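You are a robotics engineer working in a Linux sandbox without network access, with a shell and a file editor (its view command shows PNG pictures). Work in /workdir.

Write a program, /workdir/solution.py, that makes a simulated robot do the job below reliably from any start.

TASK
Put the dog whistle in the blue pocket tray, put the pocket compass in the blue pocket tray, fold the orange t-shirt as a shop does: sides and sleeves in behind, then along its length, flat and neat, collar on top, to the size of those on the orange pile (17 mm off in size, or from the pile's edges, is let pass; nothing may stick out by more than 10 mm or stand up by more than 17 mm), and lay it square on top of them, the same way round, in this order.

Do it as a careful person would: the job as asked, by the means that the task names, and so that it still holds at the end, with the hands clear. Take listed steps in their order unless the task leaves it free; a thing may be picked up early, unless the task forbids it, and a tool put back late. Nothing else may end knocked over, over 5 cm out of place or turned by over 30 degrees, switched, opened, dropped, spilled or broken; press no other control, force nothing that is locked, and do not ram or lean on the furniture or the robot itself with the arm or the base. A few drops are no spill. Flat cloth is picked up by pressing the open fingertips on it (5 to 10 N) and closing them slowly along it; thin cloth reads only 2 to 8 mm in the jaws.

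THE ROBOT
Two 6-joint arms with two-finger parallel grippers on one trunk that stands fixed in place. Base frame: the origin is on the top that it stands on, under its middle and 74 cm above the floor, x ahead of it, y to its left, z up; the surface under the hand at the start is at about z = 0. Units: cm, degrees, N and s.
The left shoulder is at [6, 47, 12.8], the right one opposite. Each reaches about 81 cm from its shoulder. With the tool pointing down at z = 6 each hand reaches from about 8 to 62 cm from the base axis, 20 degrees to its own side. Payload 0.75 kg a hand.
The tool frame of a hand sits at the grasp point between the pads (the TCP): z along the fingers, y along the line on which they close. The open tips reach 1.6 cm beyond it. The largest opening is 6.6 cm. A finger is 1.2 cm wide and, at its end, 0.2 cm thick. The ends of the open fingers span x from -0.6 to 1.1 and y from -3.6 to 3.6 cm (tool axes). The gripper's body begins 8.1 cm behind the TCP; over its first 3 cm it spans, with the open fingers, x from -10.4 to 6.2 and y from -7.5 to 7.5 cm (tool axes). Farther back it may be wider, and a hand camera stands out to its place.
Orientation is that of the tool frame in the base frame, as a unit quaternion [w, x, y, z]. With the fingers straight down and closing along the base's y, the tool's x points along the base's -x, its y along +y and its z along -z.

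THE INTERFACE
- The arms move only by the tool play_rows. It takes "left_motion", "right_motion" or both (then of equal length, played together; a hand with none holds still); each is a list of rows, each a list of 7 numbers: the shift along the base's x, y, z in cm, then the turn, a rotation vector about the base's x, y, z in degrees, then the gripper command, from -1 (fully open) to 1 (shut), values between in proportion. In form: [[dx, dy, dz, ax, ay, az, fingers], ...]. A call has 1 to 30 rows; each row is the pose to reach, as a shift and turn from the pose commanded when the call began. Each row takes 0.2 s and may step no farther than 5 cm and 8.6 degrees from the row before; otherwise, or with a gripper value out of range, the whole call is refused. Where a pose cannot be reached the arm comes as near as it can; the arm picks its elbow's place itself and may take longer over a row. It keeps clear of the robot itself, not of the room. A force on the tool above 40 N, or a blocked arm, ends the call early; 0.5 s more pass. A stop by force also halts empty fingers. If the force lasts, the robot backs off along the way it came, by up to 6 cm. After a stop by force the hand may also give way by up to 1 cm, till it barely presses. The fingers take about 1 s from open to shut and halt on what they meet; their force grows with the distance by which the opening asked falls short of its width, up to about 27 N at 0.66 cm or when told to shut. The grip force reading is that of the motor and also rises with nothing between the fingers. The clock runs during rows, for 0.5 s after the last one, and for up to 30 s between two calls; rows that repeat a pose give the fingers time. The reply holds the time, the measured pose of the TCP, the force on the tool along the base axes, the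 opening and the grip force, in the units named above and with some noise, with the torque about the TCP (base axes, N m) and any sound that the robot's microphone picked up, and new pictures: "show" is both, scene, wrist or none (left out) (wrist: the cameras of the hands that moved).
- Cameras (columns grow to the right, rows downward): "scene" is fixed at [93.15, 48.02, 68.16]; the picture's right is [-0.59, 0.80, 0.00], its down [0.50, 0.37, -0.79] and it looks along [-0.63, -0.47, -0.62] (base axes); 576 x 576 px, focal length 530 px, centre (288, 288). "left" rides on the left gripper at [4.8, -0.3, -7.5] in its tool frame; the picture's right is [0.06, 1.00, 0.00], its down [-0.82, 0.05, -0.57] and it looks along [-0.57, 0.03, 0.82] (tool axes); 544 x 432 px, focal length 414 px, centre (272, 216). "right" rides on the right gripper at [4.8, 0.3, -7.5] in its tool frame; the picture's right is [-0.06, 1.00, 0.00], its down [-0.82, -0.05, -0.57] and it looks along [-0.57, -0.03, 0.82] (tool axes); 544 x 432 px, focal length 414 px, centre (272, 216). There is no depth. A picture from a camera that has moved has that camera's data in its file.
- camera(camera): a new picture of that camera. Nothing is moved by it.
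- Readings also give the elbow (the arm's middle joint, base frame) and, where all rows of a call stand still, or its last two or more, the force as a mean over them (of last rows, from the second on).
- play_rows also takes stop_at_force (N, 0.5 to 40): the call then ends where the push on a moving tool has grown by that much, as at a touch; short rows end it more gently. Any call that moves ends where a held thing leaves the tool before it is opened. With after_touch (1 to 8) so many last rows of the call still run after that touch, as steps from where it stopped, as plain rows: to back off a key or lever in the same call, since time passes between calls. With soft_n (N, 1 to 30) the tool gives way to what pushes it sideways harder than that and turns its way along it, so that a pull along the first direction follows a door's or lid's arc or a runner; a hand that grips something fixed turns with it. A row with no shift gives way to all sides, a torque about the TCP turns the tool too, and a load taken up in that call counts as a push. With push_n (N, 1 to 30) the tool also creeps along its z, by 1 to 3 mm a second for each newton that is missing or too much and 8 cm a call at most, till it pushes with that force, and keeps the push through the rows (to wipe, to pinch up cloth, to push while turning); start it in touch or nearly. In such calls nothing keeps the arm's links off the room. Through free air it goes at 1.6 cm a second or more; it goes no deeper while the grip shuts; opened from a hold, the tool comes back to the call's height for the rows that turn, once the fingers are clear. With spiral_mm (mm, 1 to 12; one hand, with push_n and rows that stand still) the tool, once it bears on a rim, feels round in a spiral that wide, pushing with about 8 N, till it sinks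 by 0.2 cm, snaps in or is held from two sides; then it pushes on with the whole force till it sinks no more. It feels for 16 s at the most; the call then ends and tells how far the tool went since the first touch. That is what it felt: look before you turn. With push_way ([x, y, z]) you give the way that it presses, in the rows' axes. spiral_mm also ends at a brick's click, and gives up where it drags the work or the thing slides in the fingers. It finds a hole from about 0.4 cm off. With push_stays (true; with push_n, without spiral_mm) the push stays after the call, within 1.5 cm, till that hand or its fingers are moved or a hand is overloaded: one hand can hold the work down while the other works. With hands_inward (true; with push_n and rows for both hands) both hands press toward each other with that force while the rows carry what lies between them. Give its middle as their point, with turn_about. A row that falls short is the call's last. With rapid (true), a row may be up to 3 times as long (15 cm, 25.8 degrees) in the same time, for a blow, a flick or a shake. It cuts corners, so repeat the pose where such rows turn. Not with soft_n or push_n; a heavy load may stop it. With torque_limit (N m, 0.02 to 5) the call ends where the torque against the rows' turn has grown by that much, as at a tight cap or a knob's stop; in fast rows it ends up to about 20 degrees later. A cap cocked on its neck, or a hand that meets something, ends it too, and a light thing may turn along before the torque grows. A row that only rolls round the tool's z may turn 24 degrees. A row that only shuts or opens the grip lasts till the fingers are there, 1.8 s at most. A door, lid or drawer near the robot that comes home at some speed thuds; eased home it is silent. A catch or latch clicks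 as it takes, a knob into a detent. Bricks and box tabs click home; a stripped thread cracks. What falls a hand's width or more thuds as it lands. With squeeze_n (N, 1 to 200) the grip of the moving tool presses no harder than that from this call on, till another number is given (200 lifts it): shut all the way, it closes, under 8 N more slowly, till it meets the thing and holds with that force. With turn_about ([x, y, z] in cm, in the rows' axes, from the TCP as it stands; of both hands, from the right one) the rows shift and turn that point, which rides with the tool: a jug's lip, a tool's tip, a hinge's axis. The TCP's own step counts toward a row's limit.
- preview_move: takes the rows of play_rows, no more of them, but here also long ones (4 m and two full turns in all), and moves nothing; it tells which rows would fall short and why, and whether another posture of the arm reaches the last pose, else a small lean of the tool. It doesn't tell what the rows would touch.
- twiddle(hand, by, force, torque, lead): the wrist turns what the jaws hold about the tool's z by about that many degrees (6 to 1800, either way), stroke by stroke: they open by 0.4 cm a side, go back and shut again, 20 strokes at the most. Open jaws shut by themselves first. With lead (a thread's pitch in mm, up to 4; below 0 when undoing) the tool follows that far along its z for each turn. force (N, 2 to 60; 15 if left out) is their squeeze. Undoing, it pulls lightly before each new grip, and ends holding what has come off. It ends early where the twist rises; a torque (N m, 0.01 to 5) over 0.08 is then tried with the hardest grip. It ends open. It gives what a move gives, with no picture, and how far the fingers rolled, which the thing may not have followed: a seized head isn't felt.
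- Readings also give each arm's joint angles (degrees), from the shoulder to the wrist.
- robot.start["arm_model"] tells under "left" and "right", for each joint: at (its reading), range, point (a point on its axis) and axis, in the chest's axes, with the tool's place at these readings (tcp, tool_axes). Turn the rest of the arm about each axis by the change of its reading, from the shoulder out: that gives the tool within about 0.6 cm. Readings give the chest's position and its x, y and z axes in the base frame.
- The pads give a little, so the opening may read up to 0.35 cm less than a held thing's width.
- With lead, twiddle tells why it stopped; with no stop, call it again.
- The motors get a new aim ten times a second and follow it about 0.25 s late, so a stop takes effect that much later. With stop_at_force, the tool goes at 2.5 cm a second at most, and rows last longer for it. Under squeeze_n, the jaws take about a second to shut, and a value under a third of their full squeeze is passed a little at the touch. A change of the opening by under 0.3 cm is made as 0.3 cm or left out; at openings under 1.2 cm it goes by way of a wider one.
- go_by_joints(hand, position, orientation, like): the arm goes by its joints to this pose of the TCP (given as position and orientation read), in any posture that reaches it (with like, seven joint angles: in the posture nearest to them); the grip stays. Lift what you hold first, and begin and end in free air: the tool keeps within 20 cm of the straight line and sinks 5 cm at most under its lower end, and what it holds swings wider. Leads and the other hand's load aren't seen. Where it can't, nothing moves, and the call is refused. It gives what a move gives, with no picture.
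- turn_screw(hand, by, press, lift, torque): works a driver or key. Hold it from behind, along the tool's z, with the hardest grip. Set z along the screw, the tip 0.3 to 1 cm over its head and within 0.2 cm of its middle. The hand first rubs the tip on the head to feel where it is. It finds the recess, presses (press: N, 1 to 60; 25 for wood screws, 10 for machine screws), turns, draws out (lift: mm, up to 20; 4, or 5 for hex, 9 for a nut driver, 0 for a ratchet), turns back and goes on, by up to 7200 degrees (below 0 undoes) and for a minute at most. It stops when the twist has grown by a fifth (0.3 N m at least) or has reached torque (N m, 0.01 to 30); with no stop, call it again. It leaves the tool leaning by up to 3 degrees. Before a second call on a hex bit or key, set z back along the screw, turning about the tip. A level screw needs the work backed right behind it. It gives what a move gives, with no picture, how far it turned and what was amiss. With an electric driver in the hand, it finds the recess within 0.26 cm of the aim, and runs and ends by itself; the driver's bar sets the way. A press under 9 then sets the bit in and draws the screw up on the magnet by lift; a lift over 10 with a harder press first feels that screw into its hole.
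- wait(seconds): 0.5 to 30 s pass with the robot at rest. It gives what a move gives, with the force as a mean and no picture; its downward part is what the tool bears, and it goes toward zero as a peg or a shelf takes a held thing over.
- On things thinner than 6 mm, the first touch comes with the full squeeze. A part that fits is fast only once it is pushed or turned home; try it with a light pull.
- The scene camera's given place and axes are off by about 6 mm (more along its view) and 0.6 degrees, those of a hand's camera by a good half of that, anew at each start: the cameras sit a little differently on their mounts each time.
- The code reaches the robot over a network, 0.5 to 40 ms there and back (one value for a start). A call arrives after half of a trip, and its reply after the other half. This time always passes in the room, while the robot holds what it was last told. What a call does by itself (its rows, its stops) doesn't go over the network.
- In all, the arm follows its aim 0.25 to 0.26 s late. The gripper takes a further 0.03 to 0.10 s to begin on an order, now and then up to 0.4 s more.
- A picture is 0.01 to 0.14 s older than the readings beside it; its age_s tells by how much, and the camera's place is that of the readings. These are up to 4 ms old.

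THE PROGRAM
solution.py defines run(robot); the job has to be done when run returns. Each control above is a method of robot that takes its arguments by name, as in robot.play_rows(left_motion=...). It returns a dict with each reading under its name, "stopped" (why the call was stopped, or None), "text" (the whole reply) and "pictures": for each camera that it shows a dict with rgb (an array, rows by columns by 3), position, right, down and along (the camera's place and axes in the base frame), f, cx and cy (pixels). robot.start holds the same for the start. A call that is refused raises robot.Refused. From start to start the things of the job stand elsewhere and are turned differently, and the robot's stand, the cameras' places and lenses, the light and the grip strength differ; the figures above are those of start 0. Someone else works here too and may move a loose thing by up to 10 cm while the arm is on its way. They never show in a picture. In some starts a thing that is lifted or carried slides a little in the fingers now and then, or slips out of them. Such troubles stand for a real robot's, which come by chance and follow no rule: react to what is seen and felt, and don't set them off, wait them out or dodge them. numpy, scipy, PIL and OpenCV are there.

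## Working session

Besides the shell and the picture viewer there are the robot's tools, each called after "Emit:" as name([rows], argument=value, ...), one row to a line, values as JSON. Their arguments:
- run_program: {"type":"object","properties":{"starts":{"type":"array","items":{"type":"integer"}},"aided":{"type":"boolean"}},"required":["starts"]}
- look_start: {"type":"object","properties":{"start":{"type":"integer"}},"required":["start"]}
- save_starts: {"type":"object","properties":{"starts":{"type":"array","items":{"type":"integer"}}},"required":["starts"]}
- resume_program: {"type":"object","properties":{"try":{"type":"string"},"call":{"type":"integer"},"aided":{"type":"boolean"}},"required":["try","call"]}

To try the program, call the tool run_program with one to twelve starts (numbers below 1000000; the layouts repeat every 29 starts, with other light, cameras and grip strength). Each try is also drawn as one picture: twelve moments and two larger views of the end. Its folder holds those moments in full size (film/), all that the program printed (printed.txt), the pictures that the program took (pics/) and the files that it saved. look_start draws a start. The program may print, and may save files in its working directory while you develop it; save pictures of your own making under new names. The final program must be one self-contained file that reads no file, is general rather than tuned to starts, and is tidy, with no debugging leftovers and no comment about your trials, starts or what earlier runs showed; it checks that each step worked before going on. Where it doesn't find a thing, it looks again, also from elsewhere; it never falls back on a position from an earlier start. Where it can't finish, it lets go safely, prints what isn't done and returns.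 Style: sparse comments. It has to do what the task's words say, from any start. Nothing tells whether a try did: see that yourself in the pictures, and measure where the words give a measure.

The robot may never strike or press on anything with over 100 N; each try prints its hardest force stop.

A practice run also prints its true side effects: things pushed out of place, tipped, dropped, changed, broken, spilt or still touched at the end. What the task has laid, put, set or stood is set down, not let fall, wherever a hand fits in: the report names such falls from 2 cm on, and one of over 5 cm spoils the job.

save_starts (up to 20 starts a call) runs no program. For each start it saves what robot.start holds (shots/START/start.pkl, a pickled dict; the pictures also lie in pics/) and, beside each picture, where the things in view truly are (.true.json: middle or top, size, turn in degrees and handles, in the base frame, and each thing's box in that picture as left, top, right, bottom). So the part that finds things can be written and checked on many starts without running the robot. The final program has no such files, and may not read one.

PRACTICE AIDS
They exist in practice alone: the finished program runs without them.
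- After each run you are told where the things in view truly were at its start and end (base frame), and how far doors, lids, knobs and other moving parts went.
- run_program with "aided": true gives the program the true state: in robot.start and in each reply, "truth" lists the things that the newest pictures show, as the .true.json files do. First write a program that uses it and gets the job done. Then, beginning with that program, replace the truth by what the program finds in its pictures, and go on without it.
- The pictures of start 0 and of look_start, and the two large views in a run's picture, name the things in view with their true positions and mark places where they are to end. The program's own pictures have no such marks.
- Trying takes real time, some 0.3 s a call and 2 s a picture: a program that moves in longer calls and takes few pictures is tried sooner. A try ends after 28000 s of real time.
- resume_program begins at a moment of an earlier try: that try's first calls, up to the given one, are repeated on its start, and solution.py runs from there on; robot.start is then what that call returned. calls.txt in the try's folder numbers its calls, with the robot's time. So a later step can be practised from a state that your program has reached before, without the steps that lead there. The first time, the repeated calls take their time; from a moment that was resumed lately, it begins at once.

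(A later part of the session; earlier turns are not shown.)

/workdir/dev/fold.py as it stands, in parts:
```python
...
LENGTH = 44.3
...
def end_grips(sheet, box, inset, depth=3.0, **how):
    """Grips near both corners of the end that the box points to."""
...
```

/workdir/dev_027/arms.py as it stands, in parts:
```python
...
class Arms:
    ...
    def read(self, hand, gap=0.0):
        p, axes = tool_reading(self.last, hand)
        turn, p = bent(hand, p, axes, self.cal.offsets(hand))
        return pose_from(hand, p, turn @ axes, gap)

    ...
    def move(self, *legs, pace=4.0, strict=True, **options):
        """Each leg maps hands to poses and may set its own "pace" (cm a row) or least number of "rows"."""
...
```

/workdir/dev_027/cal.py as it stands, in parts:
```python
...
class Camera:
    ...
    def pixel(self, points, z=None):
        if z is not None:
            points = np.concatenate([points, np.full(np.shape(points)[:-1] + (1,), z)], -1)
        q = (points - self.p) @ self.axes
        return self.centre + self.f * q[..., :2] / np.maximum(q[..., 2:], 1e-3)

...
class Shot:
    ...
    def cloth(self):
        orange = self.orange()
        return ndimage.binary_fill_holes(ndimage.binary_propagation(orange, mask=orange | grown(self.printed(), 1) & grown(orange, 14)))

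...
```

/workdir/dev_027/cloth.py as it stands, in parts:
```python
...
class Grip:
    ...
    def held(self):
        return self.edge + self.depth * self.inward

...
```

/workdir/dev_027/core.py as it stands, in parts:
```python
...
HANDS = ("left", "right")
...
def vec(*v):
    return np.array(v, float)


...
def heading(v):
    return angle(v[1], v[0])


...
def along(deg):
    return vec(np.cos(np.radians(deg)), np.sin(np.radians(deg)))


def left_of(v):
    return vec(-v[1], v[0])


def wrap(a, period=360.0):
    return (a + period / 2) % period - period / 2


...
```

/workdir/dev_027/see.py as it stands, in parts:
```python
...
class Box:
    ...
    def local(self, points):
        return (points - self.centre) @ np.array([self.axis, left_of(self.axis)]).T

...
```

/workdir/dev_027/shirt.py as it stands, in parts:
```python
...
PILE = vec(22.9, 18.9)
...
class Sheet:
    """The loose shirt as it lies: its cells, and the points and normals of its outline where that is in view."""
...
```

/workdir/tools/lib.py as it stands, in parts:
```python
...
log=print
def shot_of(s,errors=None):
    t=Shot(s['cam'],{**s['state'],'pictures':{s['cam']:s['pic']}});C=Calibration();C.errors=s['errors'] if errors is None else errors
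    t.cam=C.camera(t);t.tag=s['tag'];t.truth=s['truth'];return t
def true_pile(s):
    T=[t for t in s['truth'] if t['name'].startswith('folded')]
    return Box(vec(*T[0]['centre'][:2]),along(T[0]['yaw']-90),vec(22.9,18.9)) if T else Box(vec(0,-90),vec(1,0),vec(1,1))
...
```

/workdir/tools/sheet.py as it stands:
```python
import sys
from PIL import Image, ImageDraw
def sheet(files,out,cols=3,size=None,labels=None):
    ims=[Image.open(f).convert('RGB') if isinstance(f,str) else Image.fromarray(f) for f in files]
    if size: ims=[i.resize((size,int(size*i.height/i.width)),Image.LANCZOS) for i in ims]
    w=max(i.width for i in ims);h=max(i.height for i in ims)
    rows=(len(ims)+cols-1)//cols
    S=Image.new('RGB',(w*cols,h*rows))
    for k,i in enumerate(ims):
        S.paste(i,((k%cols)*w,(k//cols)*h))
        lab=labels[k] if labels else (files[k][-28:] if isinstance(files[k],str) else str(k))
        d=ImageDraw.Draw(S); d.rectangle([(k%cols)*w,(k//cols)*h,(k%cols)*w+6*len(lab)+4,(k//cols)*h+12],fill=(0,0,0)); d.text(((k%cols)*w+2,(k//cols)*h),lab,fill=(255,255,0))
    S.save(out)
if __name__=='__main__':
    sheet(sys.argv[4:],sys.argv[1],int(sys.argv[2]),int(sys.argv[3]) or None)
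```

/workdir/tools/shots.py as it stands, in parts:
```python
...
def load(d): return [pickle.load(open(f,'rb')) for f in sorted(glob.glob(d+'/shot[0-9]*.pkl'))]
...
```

View /workdir/view/a.png

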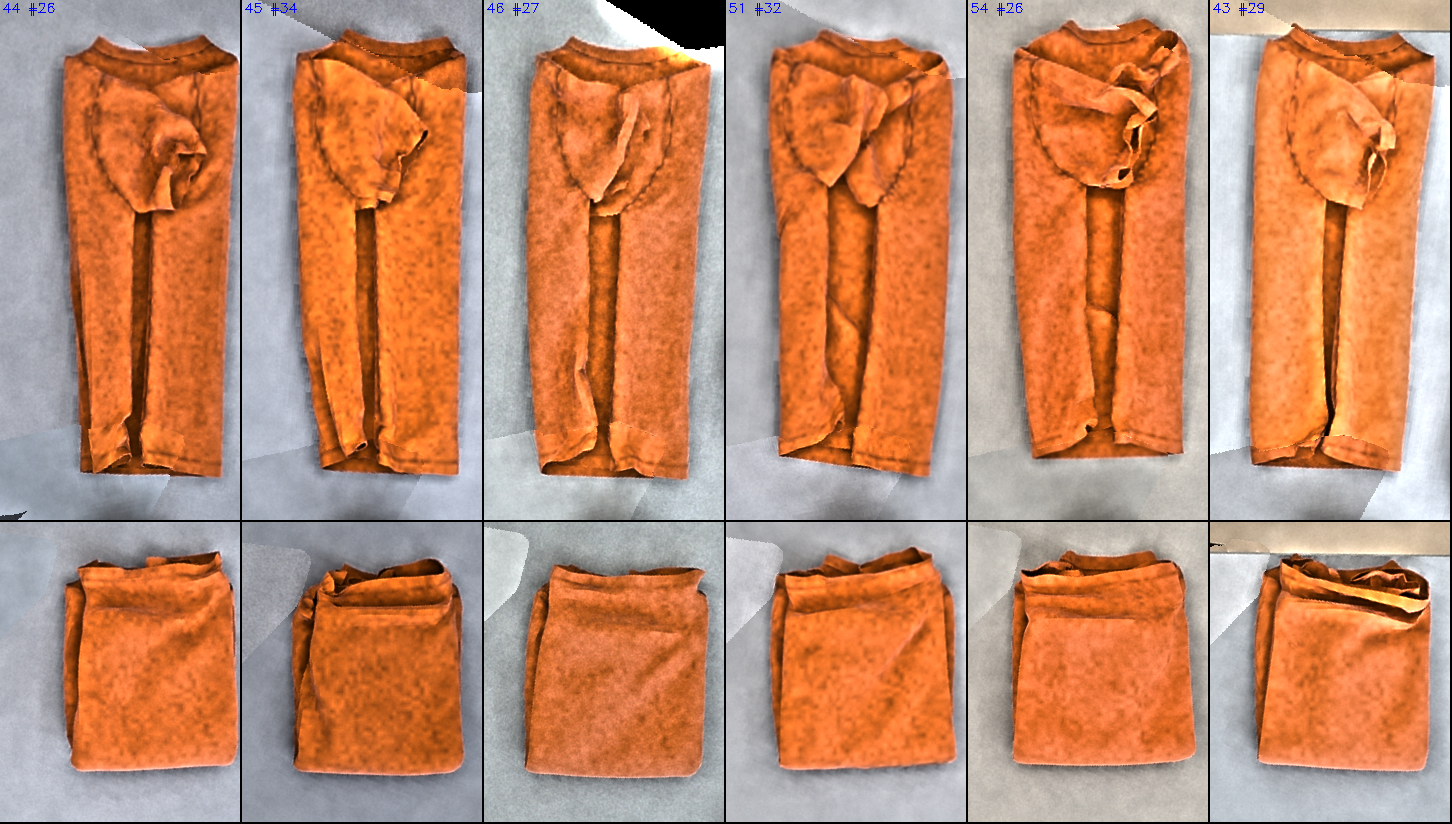

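```bash
cd /workdir
OMP_NUM_THREADS=1 python - <<'E'
exec(open('/workdir/tools/lib.py').read())
ims=[];labs=[]
for k in (29,37,39):
    S=[s for s in load(f'/workdir/runs/027_start{k}') if s['tag']=='lay1' and s['cam']=='scene']
    for j in (2,3,4,5,6):
        s=S[j];sh=shot_of(s);c=np.mean([s['state'][h+'_position'] for h in HANDS],0)
        u,v=np.int32(sh.cam.pixel(c[None,:2],c[2]-8)[0])
        im=np.pad(sh.rgb,((200,200),(200,200),(0,0)))[v+200-100:v+200+90,u+200-85:u+200+85]
        ims.append(cv2.resize(im,None,fx=2,fy=2,interpolation=cv2.INTER_CUBIC));labs.append(f'{k} {j} {c.round(0)}')
contact(ims,'view/a.png',5,None,labs)
E
sed -n 1,163p dev/cal.py
```

```text
CELL = 0.25
CORNER = vec(-10, -75)
GRID = CORNER + CELL * np.stack(np.mgrid[:320, :600], -1)


def blur(image, sigma):
    return cv2.GaussianBlur(np.asarray(image, np.float32), (0, 0), sigma)


def disc(radius):
    return cv2.getStructuringElement(cv2.MORPH_ELLIPSE, (2 * radius + 1,) * 2)


def grown(mask, by):
    return (cv2.dilate if by > 0 else cv2.erode)(mask.astype(np.uint8), disc(abs(by))) > 0


@dataclass(frozen=True)
class Camera:
    p: np.ndarray
    axes: np.ndarray
    f: float
    centre: np.ndarray

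    def pixel(self, points, z=None):
        if z is not None:
            points = np.concatenate([points, np.full(np.shape(points)[:-1] + (1,), z)], -1)
        q = (points - self.p) @ self.axes
        return self.centre + self.f * q[..., :2] / np.maximum(q[..., 2:], 1e-3)

    def ground(self, pixels, z=0.0):
        ray = (np.asarray(pixels) - self.centre) / self.f @ self.axes[:, :2].T + self.axes[:, 2]
        return self.p[:2] + ray[..., :2] * (z - self.p[2]) / np.minimum(ray[..., 2:], -1e-3)

    def plan(self, image, z=0.0):
        """The image laid on the table's grid, as if all in it were at height z."""
        u = np.clip(self.pixel(GRID, z), -9, 9999).astype(np.float32)
        return cv2.remap(np.asarray(image, np.float32), u[..., 0], u[..., 1], cv2.INTER_LINEAR)


class Shot:
    def __init__(self, name, reply):
        pic = reply["pictures"][name]
        self.name, self.rgb = name, np.asarray(pic["rgb"])
        self.given = Camera(vec(*pic["position"]), np.array([pic["right"], pic["down"], pic["along"]], float).T,
                            pic["f"], vec(pic["cx"], pic["cy"]) - 0.5)
        self.cam = self.given
        self.tool = tool_reading(reply, name) if name in HANDS else None
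        light = np.log(blur(self.rgb, 1.2) + 4)
        self.grey = light.mean(-1)
        self.tint = light[..., ::2] - light[..., 1:2]
        spot = self.given.ground(np.stack(np.mgrid[:self.rgb.shape[0], :self.rgb.shape[1]][::-1], -1))
        likely = (np.abs(spot - (25, 0)) < (25, 50)).all(-1) & (np.abs(self.tint).max(-1) < 0.3) & (self.grey > 4.1)
        if likely.sum() > 500:
            self.tint -= np.median(self.tint[likely], 0)
        self.grey -= np.median(self.grey[likely]) if likely.sum() > 500 else 5.0

    def bare(self):
        smooth = np.hypot(*np.gradient(blur(self.grey, 1.5))) < 0.012
        return grown((np.linalg.norm(self.tint, axis=-1) < 0.06) & (np.abs(self.grey) < 0.35) & smooth, -3)

    def orange(self):
        red, blue = np.moveaxis(self.tint, -1, 0)
        glaring = (self.rgb[..., 0] > 250) & (red > 0.27) & (blue < -0.55)
        sure = grown(grown(glaring | (red > 0.48) & (blue < -0.25) & (red > -0.38 * blue) & (self.grey > -1.7), -1), 1)
        return sure | (grown(sure, 3) & (red - blue > 0.62) & (blue < -0.15))

    def printed(self):
        red, blue = np.moveaxis(self.tint, -1, 0)
        return grown(grown((red < 0.4) & (blue < -0.25) & (self.grey < -0.65) & (self.grey > -1.5), -1), 1)

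    def cloth(self):
        orange = self.orange()
        return ndimage.binary_fill_holes(ndimage.binary_propagation(orange, mask=orange | grown(self.printed(), 1) & grown(orange, 14)))

    def blue(self):
        return grown(grown((self.tint[..., 1] - self.tint[..., 0] > 0.55) & (self.tint[..., 1] > 0.2), -2), 2)

    def brass(self):
        return (self.tint[..., 1] < -0.4) & (self.tint[..., 0] < -0.36 * self.tint[..., 1])

    def dark(self):
        return (self.grey < -0.45) & (self.tint[..., 1] > -0.25) & ~grown(self.orange() | self.blue(), 2)

    def hidden(self):
        """Fingers and arms: whatever is dark and runs out of the picture, and the picture's rim."""
        rim = np.pad(np.zeros(np.subtract(self.grey.shape, 2), bool), 1, constant_values=True)
        black = (self.grey < -1.35) & ~grown(self.orange() | self.blue(), 2)
        parts = ndimage.label((self.dark() & (self.grey < -0.7)) | black | rim)[0]
        return grown(parts == parts[0, 0], 4)


class Calibration:
    """Joint offsets and camera mounts, found by making the table's grain agree between pictures."""
    SLOT = {"scene": slice(0, 6), "left": slice(6, 18), "right": slice(18, 30)}
    SPREAD = vec(*[0.5] * 6, *[1, 0.5, 0.5, 3, 1.5, 2.5, 0.22, 0.22, 0.22, 0.25, 0.25, 0.25] * 2)

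    def __init__(self):
        self.errors = np.zeros(30)
        self.doubt = np.diag(self.SPREAD ** 2)

    def offsets(self, hand):
        return self.errors[self.SLOT[hand]][:6]

    def camera(self, shot, errors=None):
        e, cam = (self.errors if errors is None else errors)[self.SLOT[shot.name]], shot.given
        if shot.tool is None:
            return replace(cam, p=cam.p + e[:3], axes=turned(e[3:]) @ cam.axes)
        p, axes = shot.tool
        turn, tip = bent(shot.name, p, axes, e[:6])
        return replace(cam, p=tip + turn @ (cam.p - p + axes @ e[6:9]), axes=turn @ turned(axes @ e[9:]) @ cam.axes)

    def grain(self, shot):
        cam = self.camera(shot)
        mask = (cam.plan(shot.bare()) > 0.99).astype(np.float32)
        grey = cam.plan(blur(shot.grey, max(0.3, 0.4 * CELL * cam.f / cam.p[2]))) * mask
        fine, coarse = (blur(grey, s / CELL) / (blur(mask, s / CELL) + 1e-6) for s in (0.35, 1.5))
        mask = grown(mask, -3).astype(np.float32)
        band = (fine - coarse) * mask
        spread = np.sqrt(blur(band ** 2, 3 / CELL) / (blur(mask, 3 / CELL) + 1e-6))
        return np.clip(band / (spread + 5e-4), -2.5, 2.5), mask

    @staticmethod
    def matches(first, second, half, reach):
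        (a, mask_a), (b, mask_b) = first, second
        shared = cv2.blur(mask_a * mask_b, (2 * half + 1,) * 2)
        edge, found = half + reach, []
        for i, j in edge + (half + 4) * np.argwhere(shared[edge:-edge:half + 4, edge:-edge:half + 4] > 0.65):
            near, far = np.s_[i - half:i + half + 1, j - half:j + half + 1], np.s_[i - edge:i + edge + 1, j - edge:j + edge + 1]
            both, power_a, power_b = (cv2.matchTemplate(big, small, cv2.TM_CCORR) for big, small in (
                (b[far], a[near]), (mask_b[far], a[near] ** 2), (b[far] ** 2, mask_a[near])))
            score = both / np.sqrt(np.maximum(power_a * power_b, (1.2 * half) ** 4))
            p, q = np.unravel_index(score.argmax(), score.shape)
            if score[p, q] > 0.5 and 0 < min(p, q) and max(p, q) < 2 * reach:
                peak = [0.5 * (s[0] - s[2]) / (s[0] - 2 * s[1] + s[2]) for s in (score[p - 1:p + 2, q], score[p, q - 1:q + 2])]
                found.append((GRID[i, j], GRID[i, j] + CELL * (vec(p, q) - reach + peak)))
        return np.array(found)

    def fit(self, shots):
        for half, reach, scales in ((22, 24, (4, 2, 1)), (20, 14, (1, 0.5)), (16, 6, (0.4, 0.2)), (16, 3, (0.2, 0.15))):
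            cams, grains = [self.camera(s) for s in shots], [self.grain(s) for s in shots]
            pairs = [(i, j, self.matches(grains[i], grains[j], half, reach)) for i in range(len(shots)) for j in range(i)]
            pairs = [(i, j, cams[i].pixel(m[:, 0], 0), cams[j].pixel(m[:, 1], 0)) for i, j, m in pairs if len(m)]
            if not pairs:
                return

            def misfit(errors):
                now = [self.camera(s, errors) for s in shots]
                return np.vstack([now[i].ground(u) - now[j].ground(v) for i, j, u, v in pairs])

            for scale in np.repeat(scales, 2):
                off = misfit(self.errors)
                weight = np.repeat(1 / (1.5 * scale * (1 + (off ** 2).sum(1) / (2 * scale) ** 2)), 2)
                slope = np.stack([(misfit(self.errors + d) - off).ravel() * weight for d in 1e-3 * np.eye(30)], 1) * 1e3
                self.doubt = np.linalg.inv(slope.T @ slope + np.diag(self.SPREAD ** -2))
                self.errors = self.errors - self.doubt @ (slope.T @ (off.ravel() * weight) + self.errors / self.SPREAD ** 2)

    def tip_doubt(self, hand):
        pose = facing(hand, vec(32, 0.2 * SHOULDER[hand][1], 1))
        slope = np.stack([bent(hand, pose.p, pose.axes(), d)[1] - pose.p for d in np.eye(6)], 1)
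        return np.sqrt(np.trace(slope @ self.doubt[self.SLOT[hand], self.SLOT[hand]][:6, :6] @ slope.T))
```

View /workdir/view/a.png

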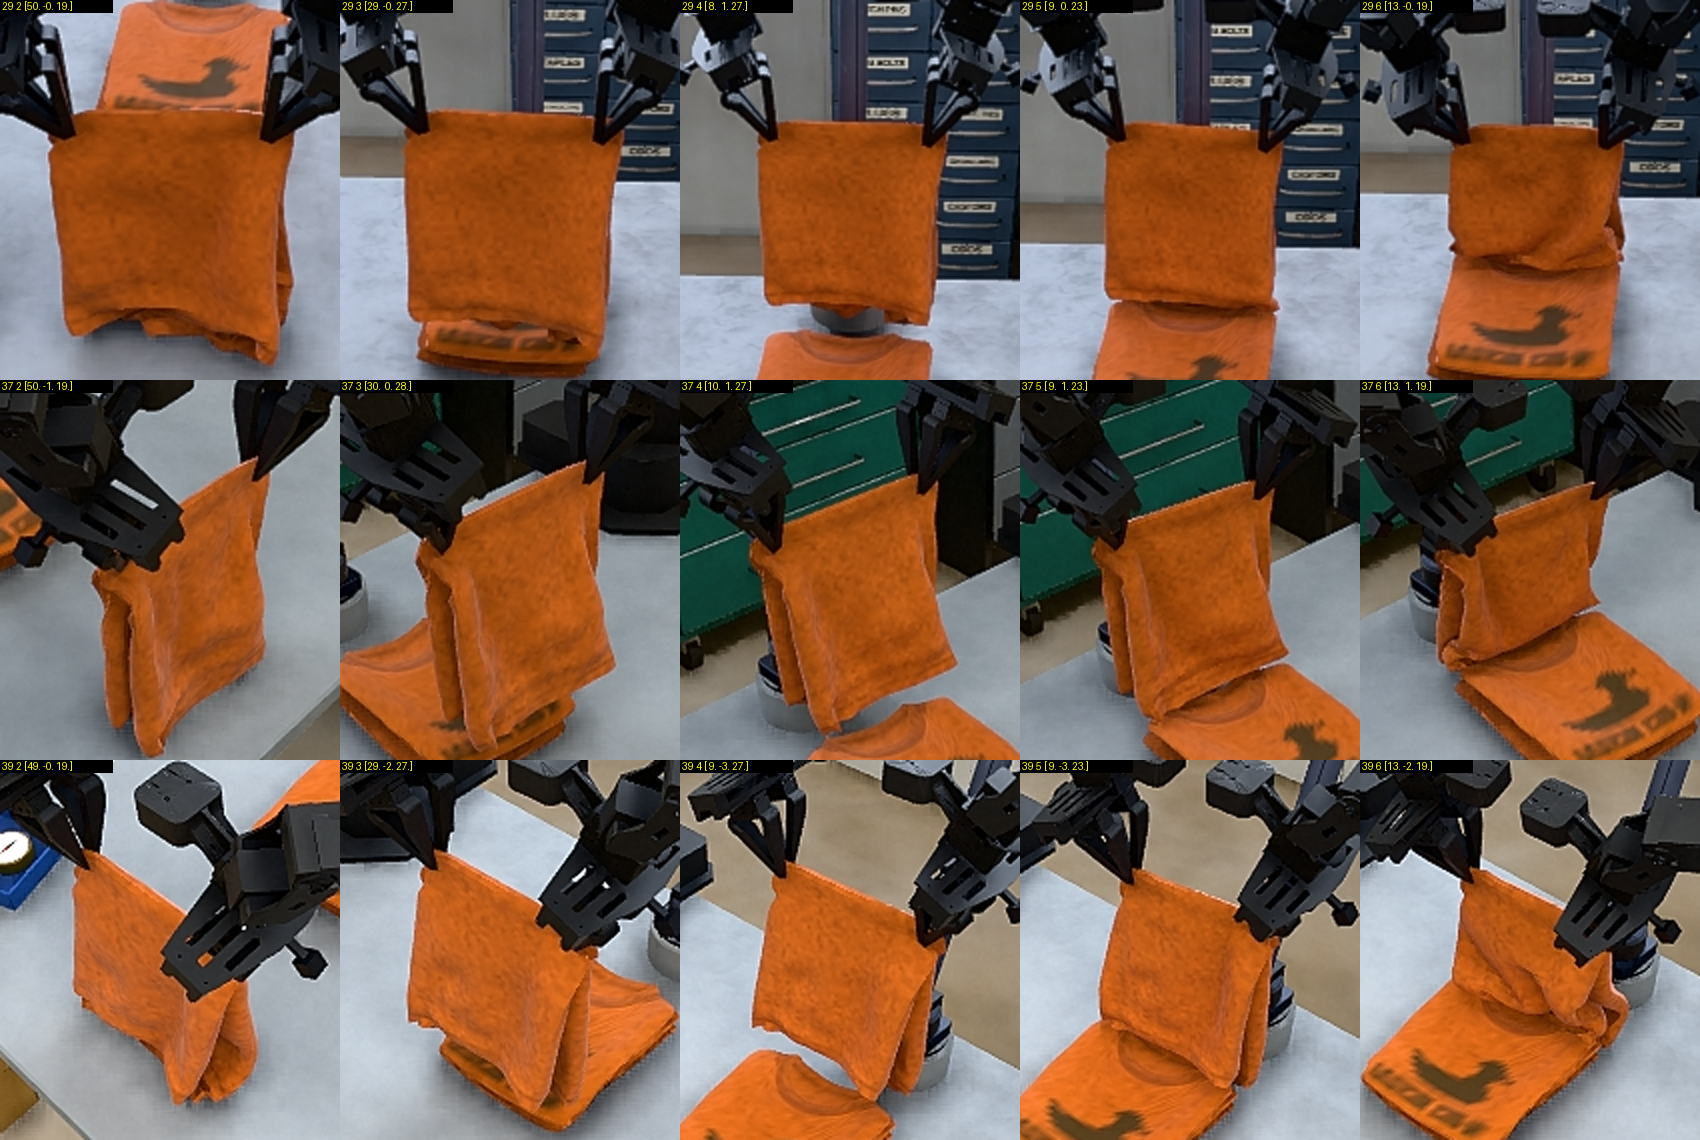

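```bash
cd /workdir; cat tools/lib.py | head -40; cat > tools/skew.py <<'E'
"""skew.py RUN+RUN: lateral change of the neck from packet to pile against readings"""
exec(open('/workdir/tools/lib.py').read())
import glob
np.set_printoptions(precision=2,suppress=True,linewidth=200,formatter={'float':lambda v:'%5.2f'%v})
rows=[]
def nums(s): return np.array([float(x) for x in s.split()])
for r in sys.argv[1].split('+'):
  for d in sorted(glob.glob(f'/workdir/runs/{r}_start*')):
    L=open(d+'/log.txt').read().split('\n')
    i=[k for k,l in enumerate(L) if ' lay_on_pile ' in l and 'FAILED' not in l]
    if not i: continue
    i=i[-1];B=[Box(nums(m[0]),along(float(m[1])),nums(m[2])) for m in re.findall(r'Box\(\[([^]]*)\] (-?\d+) \[([^]]*)\]',L[i])];packet,pile=B
    p=max(k for k in range(i) if ' push l' in L[k]);st=[l for l in L[p-2:i] if l.startswith(' t=')]
    get=lambda l:[(nums(m[0]),nums(m[1]),float(m[2])) for m in re.findall(r'p=\[([^]]*)\] e=\[([^]]*)\] tr=\[[^]]*\] F=\[[^]]*\] w=(\S+)',l)]
    k=[n for n,l in enumerate(st) if ' push ' in l][0];pre,push=get(st[k-1]),get(st[k]);mv=[n for n in range(k+1,len(st)) if ' move ' in st[n]]
    if len(mv)!=3: continue
    hang,end=get(st[mv[1]-1]),get(st[mv[2]-1])
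    S=load(d);tags=[s['tag'] for s in S];t=[x for x in tags if x.startswith('length')][-1]
    g=[s for s in S if s['tag']==t and s['cam']!='scene'][:2];sh=Sheet([shot_of(s) for s in g],true_pile(S[12]),70,1.5)
    T0=[x for s in g for x in s['truth'] if x['name']=='orange t-shirt'][0]
    G=end_grips(sh,packet,2.2,3.6);held={h:packet.local(x.held()) for h,x in G.items()}
    g=[s for s in S if s['tag']=='piled'][:2];T1=[x for s in g for x in s['truth'] if x['name']=='orange t-shirt'][0]
    n0=-packet.local(vec(*T0['neck'][:2]))[1]+(held['left'][1]+held['right'][1])/2;n1=pile.local(vec(*T1['neck'][:2]))[1]-(0.3 if r>'027' else 0)
    slant=held['left'][0]-held['right'][0]
    row=[n1-n0,slant,push[0][2]-push[1][2],hang[0][1][2]-hang[1][1][2],end[0][1][0]-end[1][1][0],end[0][1][2]-end[1][1][2],(hang[0][1][1]+hang[1][1][1])/2,pre[0][1][0]-pre[1][1][0],(push[0][0]-pre[0][0])[0]-(push[1][0]-pre[1][0])[0],wrap(heading(pile.axis)-heading(-packet.axis)),n0]
    rows.append(row);print(d[-11:],np.array(row))
R=np.array(rows);print('cols skew slant djaw dz_hang dx_end dz_end ey_hang dx_pre dx_push turn n0');print('mean',R.mean(0));print('sd  ',R.std(0));print('corr',np.corrcoef(R.T)[0])
np.save('/tmp/skew.npy',R)
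E
OMP_NUM_THREADS=1 python tools/skew.py 027+028
```

```text
"""exec this to get all pieces plus helpers for saved shots"""
import sys,glob,pickle,re,os,time
sys.path.insert(0,'/workdir/tools')
for _n in 'core cal arms see things shirt cloth flat fold pile'.split():
    if os.path.exists(f'/workdir/dev/{_n}.py'): exec(open(f'/workdir/dev/{_n}.py').read())
from shots import load,dirs
from sheet import sheet as contact
np.set_printoptions(precision=1,suppress=True,linewidth=170)
log=print
def shot_of(s,errors=None):
    t=Shot(s['cam'],{**s['state'],'pictures':{s['cam']:s['pic']}});C=Calibration();C.errors=s['errors'] if errors is None else errors
    t.cam=C.camera(t);t.tag=s['tag'];t.truth=s['truth'];return t
def true_pile(s):
    T=[t for t in s['truth'] if t['name'].startswith('folded')]
    return Box(vec(*T[0]['centre'][:2]),along(T[0]['yaw']-90),vec(22.9,18.9)) if T else Box(vec(0,-90),vec(1,0),vec(1,1))
class Plan:
    def __init__(s,shot,x=(0,64),y=(-16,48),px=6,z=.4):
        s.x,s.y,s.px=x,y,px
        G=np.stack(np.meshgrid(np.arange(x[1],x[0],-1/px),np.arange(y[1],y[0],-1/px),indexing='ij'),-1)
        u=np.clip(shot.cam.pixel(G,z),-9,9999).astype(np.float32);s.im=cv2.remap(shot.rgb,u[...,0],u[...,1],cv2.INTER_CUBIC)
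    def uv(s,p): return int(round((s.y[1]-p[1])*s.px)),int(round((s.x[1]-p[0])*s.px))
    def dots(s,P,c=(0,0,255),r=0):
        for p in P: cv2.circle(s.im,s.uv(p),r,c,-1)
    def line(s,P,c=(0,0,255)): cv2.polylines(s.im,[np.array([s.uv(p) for p in P])],True,c)
    def text(s,t,p,c=(0,0,255)): cv2.putText(s.im,t,tuple(np.add(s.uv(p),(-7,4))),0,.4,c)
    def marks(s,truth):
        for t in truth or []:
            if t['name']=='orange t-shirt' and 'own_corners' in t:
                for n,p in zip(('H0','H1','S2','S3','N'),t['own_corners']+[t['neck']]): s.text(n,p)
027_start30 [ 0.85  0.25  0.13  0.20  0.00 -0.30 -0.05  0.00 -0.20  0.00  2.15]
027_start31 [ 0.80  0.19  0.03 -0.40  0.20  0.00  0.00  0.00 -0.30  0.00  2.05]
027_start32 [-0.15  0.25 -0.03  0.00  0.00 -0.30  0.00  0.00 -0.20  0.00  1.45]
027_start34 [-0.71  0.42 -0.16  0.00 -0.10 -0.80 -0.05 -0.00  0.00 -3.00  0.95]
027_start38 [-1.46  0.38  0.04  0.20 -0.10  0.30  0.00  0.00 -0.20 -5.00  2.06]
027_start40 [-0.07  0.33 -0.15 -0.30  0.20 -0.10  0.05 -0.20 -0.20  1.00  1.99]
027_start41 [-0.00  0.53  0.09  0.10  0.00 -0.70  0.05  0.30  0.10 -9.00  2.64]
027_start49 [ 1.78 -0.14  0.03  0.30  0.00 -0.70 -0.05  0.00 -0.10 -1.00  1.76]
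027_start56 [ 0.02  0.23  0.06  0.10 -0.10  0.30  0.05  0.50 -0.30  6.00 -0.04]
028_start44 [ 0.39  0.30 -0.14  0.20 -0.10  0.40  0.15  0.10 -0.20  5.00 -0.75]
028_start45 [-1.60 -0.25 -0.03 -0.10  0.00 -0.20  0.10  0.30 -0.50 -4.00 -1.57]
028_start46 [-0.51  0.40  0.16 -0.20 -0.40 -1.10 -0.05 -0.20 -0.20 -11.00 -0.39]
028_start50 [-0.16  0.14  0.00  0.10 -0.30 -0.10 -0.05  0.30 -0.30  5.00 -0.51]
028_start51 [-1.12  0.50  0.01 -0.20 -0.50 -0.10 -0.05  0.50 -0.10  5.00 -1.37]
028_start52 [-0.45  0.41  0.12 -0.10  0.10 -0.10  0.05  0.00 -0.40  9.00 -0.93]
028_start53 [ 1.57  0.00 -0.03 -0.20 -0.20 -0.10  0.00  0.40 -0.10 -3.00 -0.07]
028_start54 [ 0.43  0.25  0.03  0.60 -0.30 -0.30  0.10  0.40 -0.20  6.00 -0.65]
028_start55 [-0.43 -0.34  0.05 -0.10 -0.20 -0.40  0.00  0.00 -0.40 -4.00 -0.20]
cols skew slant djaw dz_hang dx_end dz_end ey_hang dx_pre dx_push turn n0
mean [-0.05  0.21  0.01  0.01 -0.10 -0.24  0.01  0.13 -0.21 -0.17  0.48]
sd   [ 0.90  0.24  0.09  0.24  0.19  0.38  0.06  0.22  0.14  5.30  1.35]
corr [ 1.00 -0.21  0.04  0.18  0.22 -0.07 -0.08 -0.00  0.29  0.12  0.33]
```

```bash
cd /workdir; grep -E "^ t=(43[0-9]|66[0-9]|56[0-9])\." runs/028_start55/log.txt | cut -c1-20 | sed -n '1p;6p;$p'; cat > tools/profile.py <<'E'
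"""profile.py RUN+RUN [tags]: side profiles of pile+shirt in the true pile's frame"""
exec(open('/workdir/tools/lib.py').read())
np.set_printoptions(precision=1,suppress=True,linewidth=200,formatter={'float':lambda v:'%5.1f'%v})
for r in sys.argv[1].split('+'):
  for d in sorted(glob.glob(f'/workdir/runs/{r}_start*')):
    S=load(d);line=d[-11:]
    for name in (sys.argv[2] if len(sys.argv)>2 else 'piled,back').split(','):
        g=[s for s in S if s['tag']==name and s['cam']!='scene']
        if len(g)<2: continue
        g=g[-2:] if name=='back' else g[:2]
        P={round(t['centre'][2]):Box(vec(*t['centre'][:2]),along(t['yaw']-90),PILE) for s in g for t in s['truth'] or [] if t['name'].startswith('folded')}
        box=P[3];sh=sorted((shot_of(s) for s in g),key=lambda s:-s.cam.p[1]);out=[]
        for s,side in zip(sh,(1,-1)):
            a,b=np.meshgrid(np.arange(-13,13.1,.25),np.arange(0,14,.05)*side,indexing='ij')
            m=cv2.remap(s.cloth().astype(np.float32),*np.moveaxis(s.cam.pixel(box.centre+a[...,None]*box.axis+b[...,None]*left_of(box.axis),5.0).astype(np.float32),-1,0),cv2.INTER_LINEAR)>.5
            e=(m*np.abs(b)).max(1);k=np.abs(a[:,0]-.5)<8.6;out.append((e.max(),np.median(e[k]),a[e>0,0].min(),a[e>0,0].max()))
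        o=np.array(out);line+=f' | {name} max {o[:,0]} bump {o[:,0]-o[:,1]} W {o[:,0].sum():.1f} a {o[:,2].min():.1f} {o[:,3].max():.1f}'
    print(line)
E
OMP_NUM_THREADS=1 python tools/profile.py 027+028
```

```text
 t=431.4 r=2457 move
 t=662.3 r=3254 move
 t=662.3 r=3254 move
027_start29 | piled max [  9.8   9.5] bump [  0.6   0.3] W 19.3 a -13.0 10.2 | back max [  9.9   9.9] bump [  0.7   0.5] W 19.7 a -12.8 10.5
027_start30 | piled max [  9.1   9.8] bump [  0.2   0.2] W 18.9 a -11.5 10.8 | back max [  9.2   9.7] bump [  0.5   0.3] W 18.9 a -12.0 10.2
027_start31 | piled max [  9.9  10.8] bump [  0.2   0.8] W 20.6 a -10.5 11.0 | back max [  9.7  10.7] bump [  0.6   0.8] W 20.4 a -10.5 11.2
027_start32 | piled max [ 10.4   9.4] bump [  0.4   0.2] W 19.8 a -11.0 11.0 | back max [ 10.1   9.8] bump [  0.4   0.4] W 19.8 a -12.0 10.8
027_start34 | piled max [  9.7  10.0] bump [  0.6   0.5] W 19.7 a -10.8 11.2 | back max [  9.2  10.8] bump [  0.2   0.8] W 20.0 a -11.0 11.2
027_start37 | piled max [ 10.1  10.1] bump [  0.4   0.2] W 20.1 a -10.5 11.5 | back max [ 10.0  10.1] bump [  0.9   0.2] W 20.1 a -10.5 11.5
027_start38 | piled max [  9.1  10.1] bump [  0.6   0.2] W 19.1 a -10.5 11.2 | back max [  9.2  10.9] bump [  0.9   0.2] W 20.1 a -11.5 10.8
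027_start39 | piled max [ 10.1   9.9] bump [  0.6   0.1] W 19.9 a -11.8 10.8 | back max [  9.3  10.6] bump [  0.5   0.7] W 19.9 a -12.2 10.5
027_start40 | piled max [  9.2   9.9] bump [  0.9   0.2] W 19.1 a -11.8 11.2 | back max [  8.8  10.1] bump [  0.6   0.2] W 19.0 a -12.0 11.2
027_start41 | piled max [ 10.5   9.7] bump [  1.1   0.1] W 20.1 a -10.5 11.5 | back max [ 10.4   9.8] bump [  0.8   0.2] W 20.1 a -10.8 11.2
027_start49 | piled max [ 10.9   9.7] bump [  0.9   0.2] W 20.6 a -11.2 10.8 | back max [ 10.3   9.5] bump [  0.5   0.1] W 19.8 a -11.5 10.8
027_start56 | piled max [ 10.0  10.3] bump [  1.1   0.8] W 20.2 a -11.2 10.5 | back max [  9.1  11.4] bump [  0.4   1.1] W 20.5 a -11.2 10.5
028_start42
028_start43
028_start44 | piled max [  8.6  11.0] bump [  0.2   0.5] W 19.6 a -10.5 11.8 | back max [  8.8  12.0] bump [  0.1   1.2] W 20.8 a -10.0 12.0
028_start45 | piled max [  8.7  11.4] bump [  0.3   1.0] W 20.1 a -10.8 11.2 | back max [  8.8  11.4] bump [  0.2   0.8] W 20.2 a -10.8 11.5
028_start46 | piled max [  9.6  10.5] bump [  0.4   0.2] W 20.1 a -11.0 11.5 | back max [  8.9  10.6] bump [  0.2   0.6] W 19.5 a -10.5 12.0
028_start47
028_start50 | piled max [ 10.3  10.5] bump [  0.4   0.3] W 20.8 a -11.0 11.2 | back max [  9.7  10.6] bump [  0.3   0.7] W 20.2 a -11.2 11.2
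028_start51 | piled max [  9.9  10.1] bump [  0.5   0.6] W 19.9 a -10.5 12.0 | back max [ 10.1  10.2] bump [  0.6   0.4] W 20.2 a -10.5 12.2
028_start52 | piled max [  9.3  10.3] bump [  0.5   0.1] W 19.6 a -10.8 11.2 | back max [  9.1   9.7] bump [  0.6   0.2] W 18.8 a -11.0 11.2
028_start53 | piled max [ 10.9   9.2] bump [  0.5   0.2] W 20.1 a -11.5 10.8 | back max [ 10.2   9.3] bump [  0.3   0.3] W 19.5 a -11.8 11.0
028_start54 | piled max [ 10.6  10.4] bump [  0.4   0.7] W 21.0 a -12.0 11.0 | back max [ 10.3  10.8] bump [  0.3   1.1] W 21.1 a -11.8 11.2
028_start55 | piled max [ 10.8   9.6] bump [  0.4   0.6] W 20.4 a -11.2 11.0 | back max [  9.8   9.5] bump [  0.3   0.3] W 19.3 a -11.5 11.0
```

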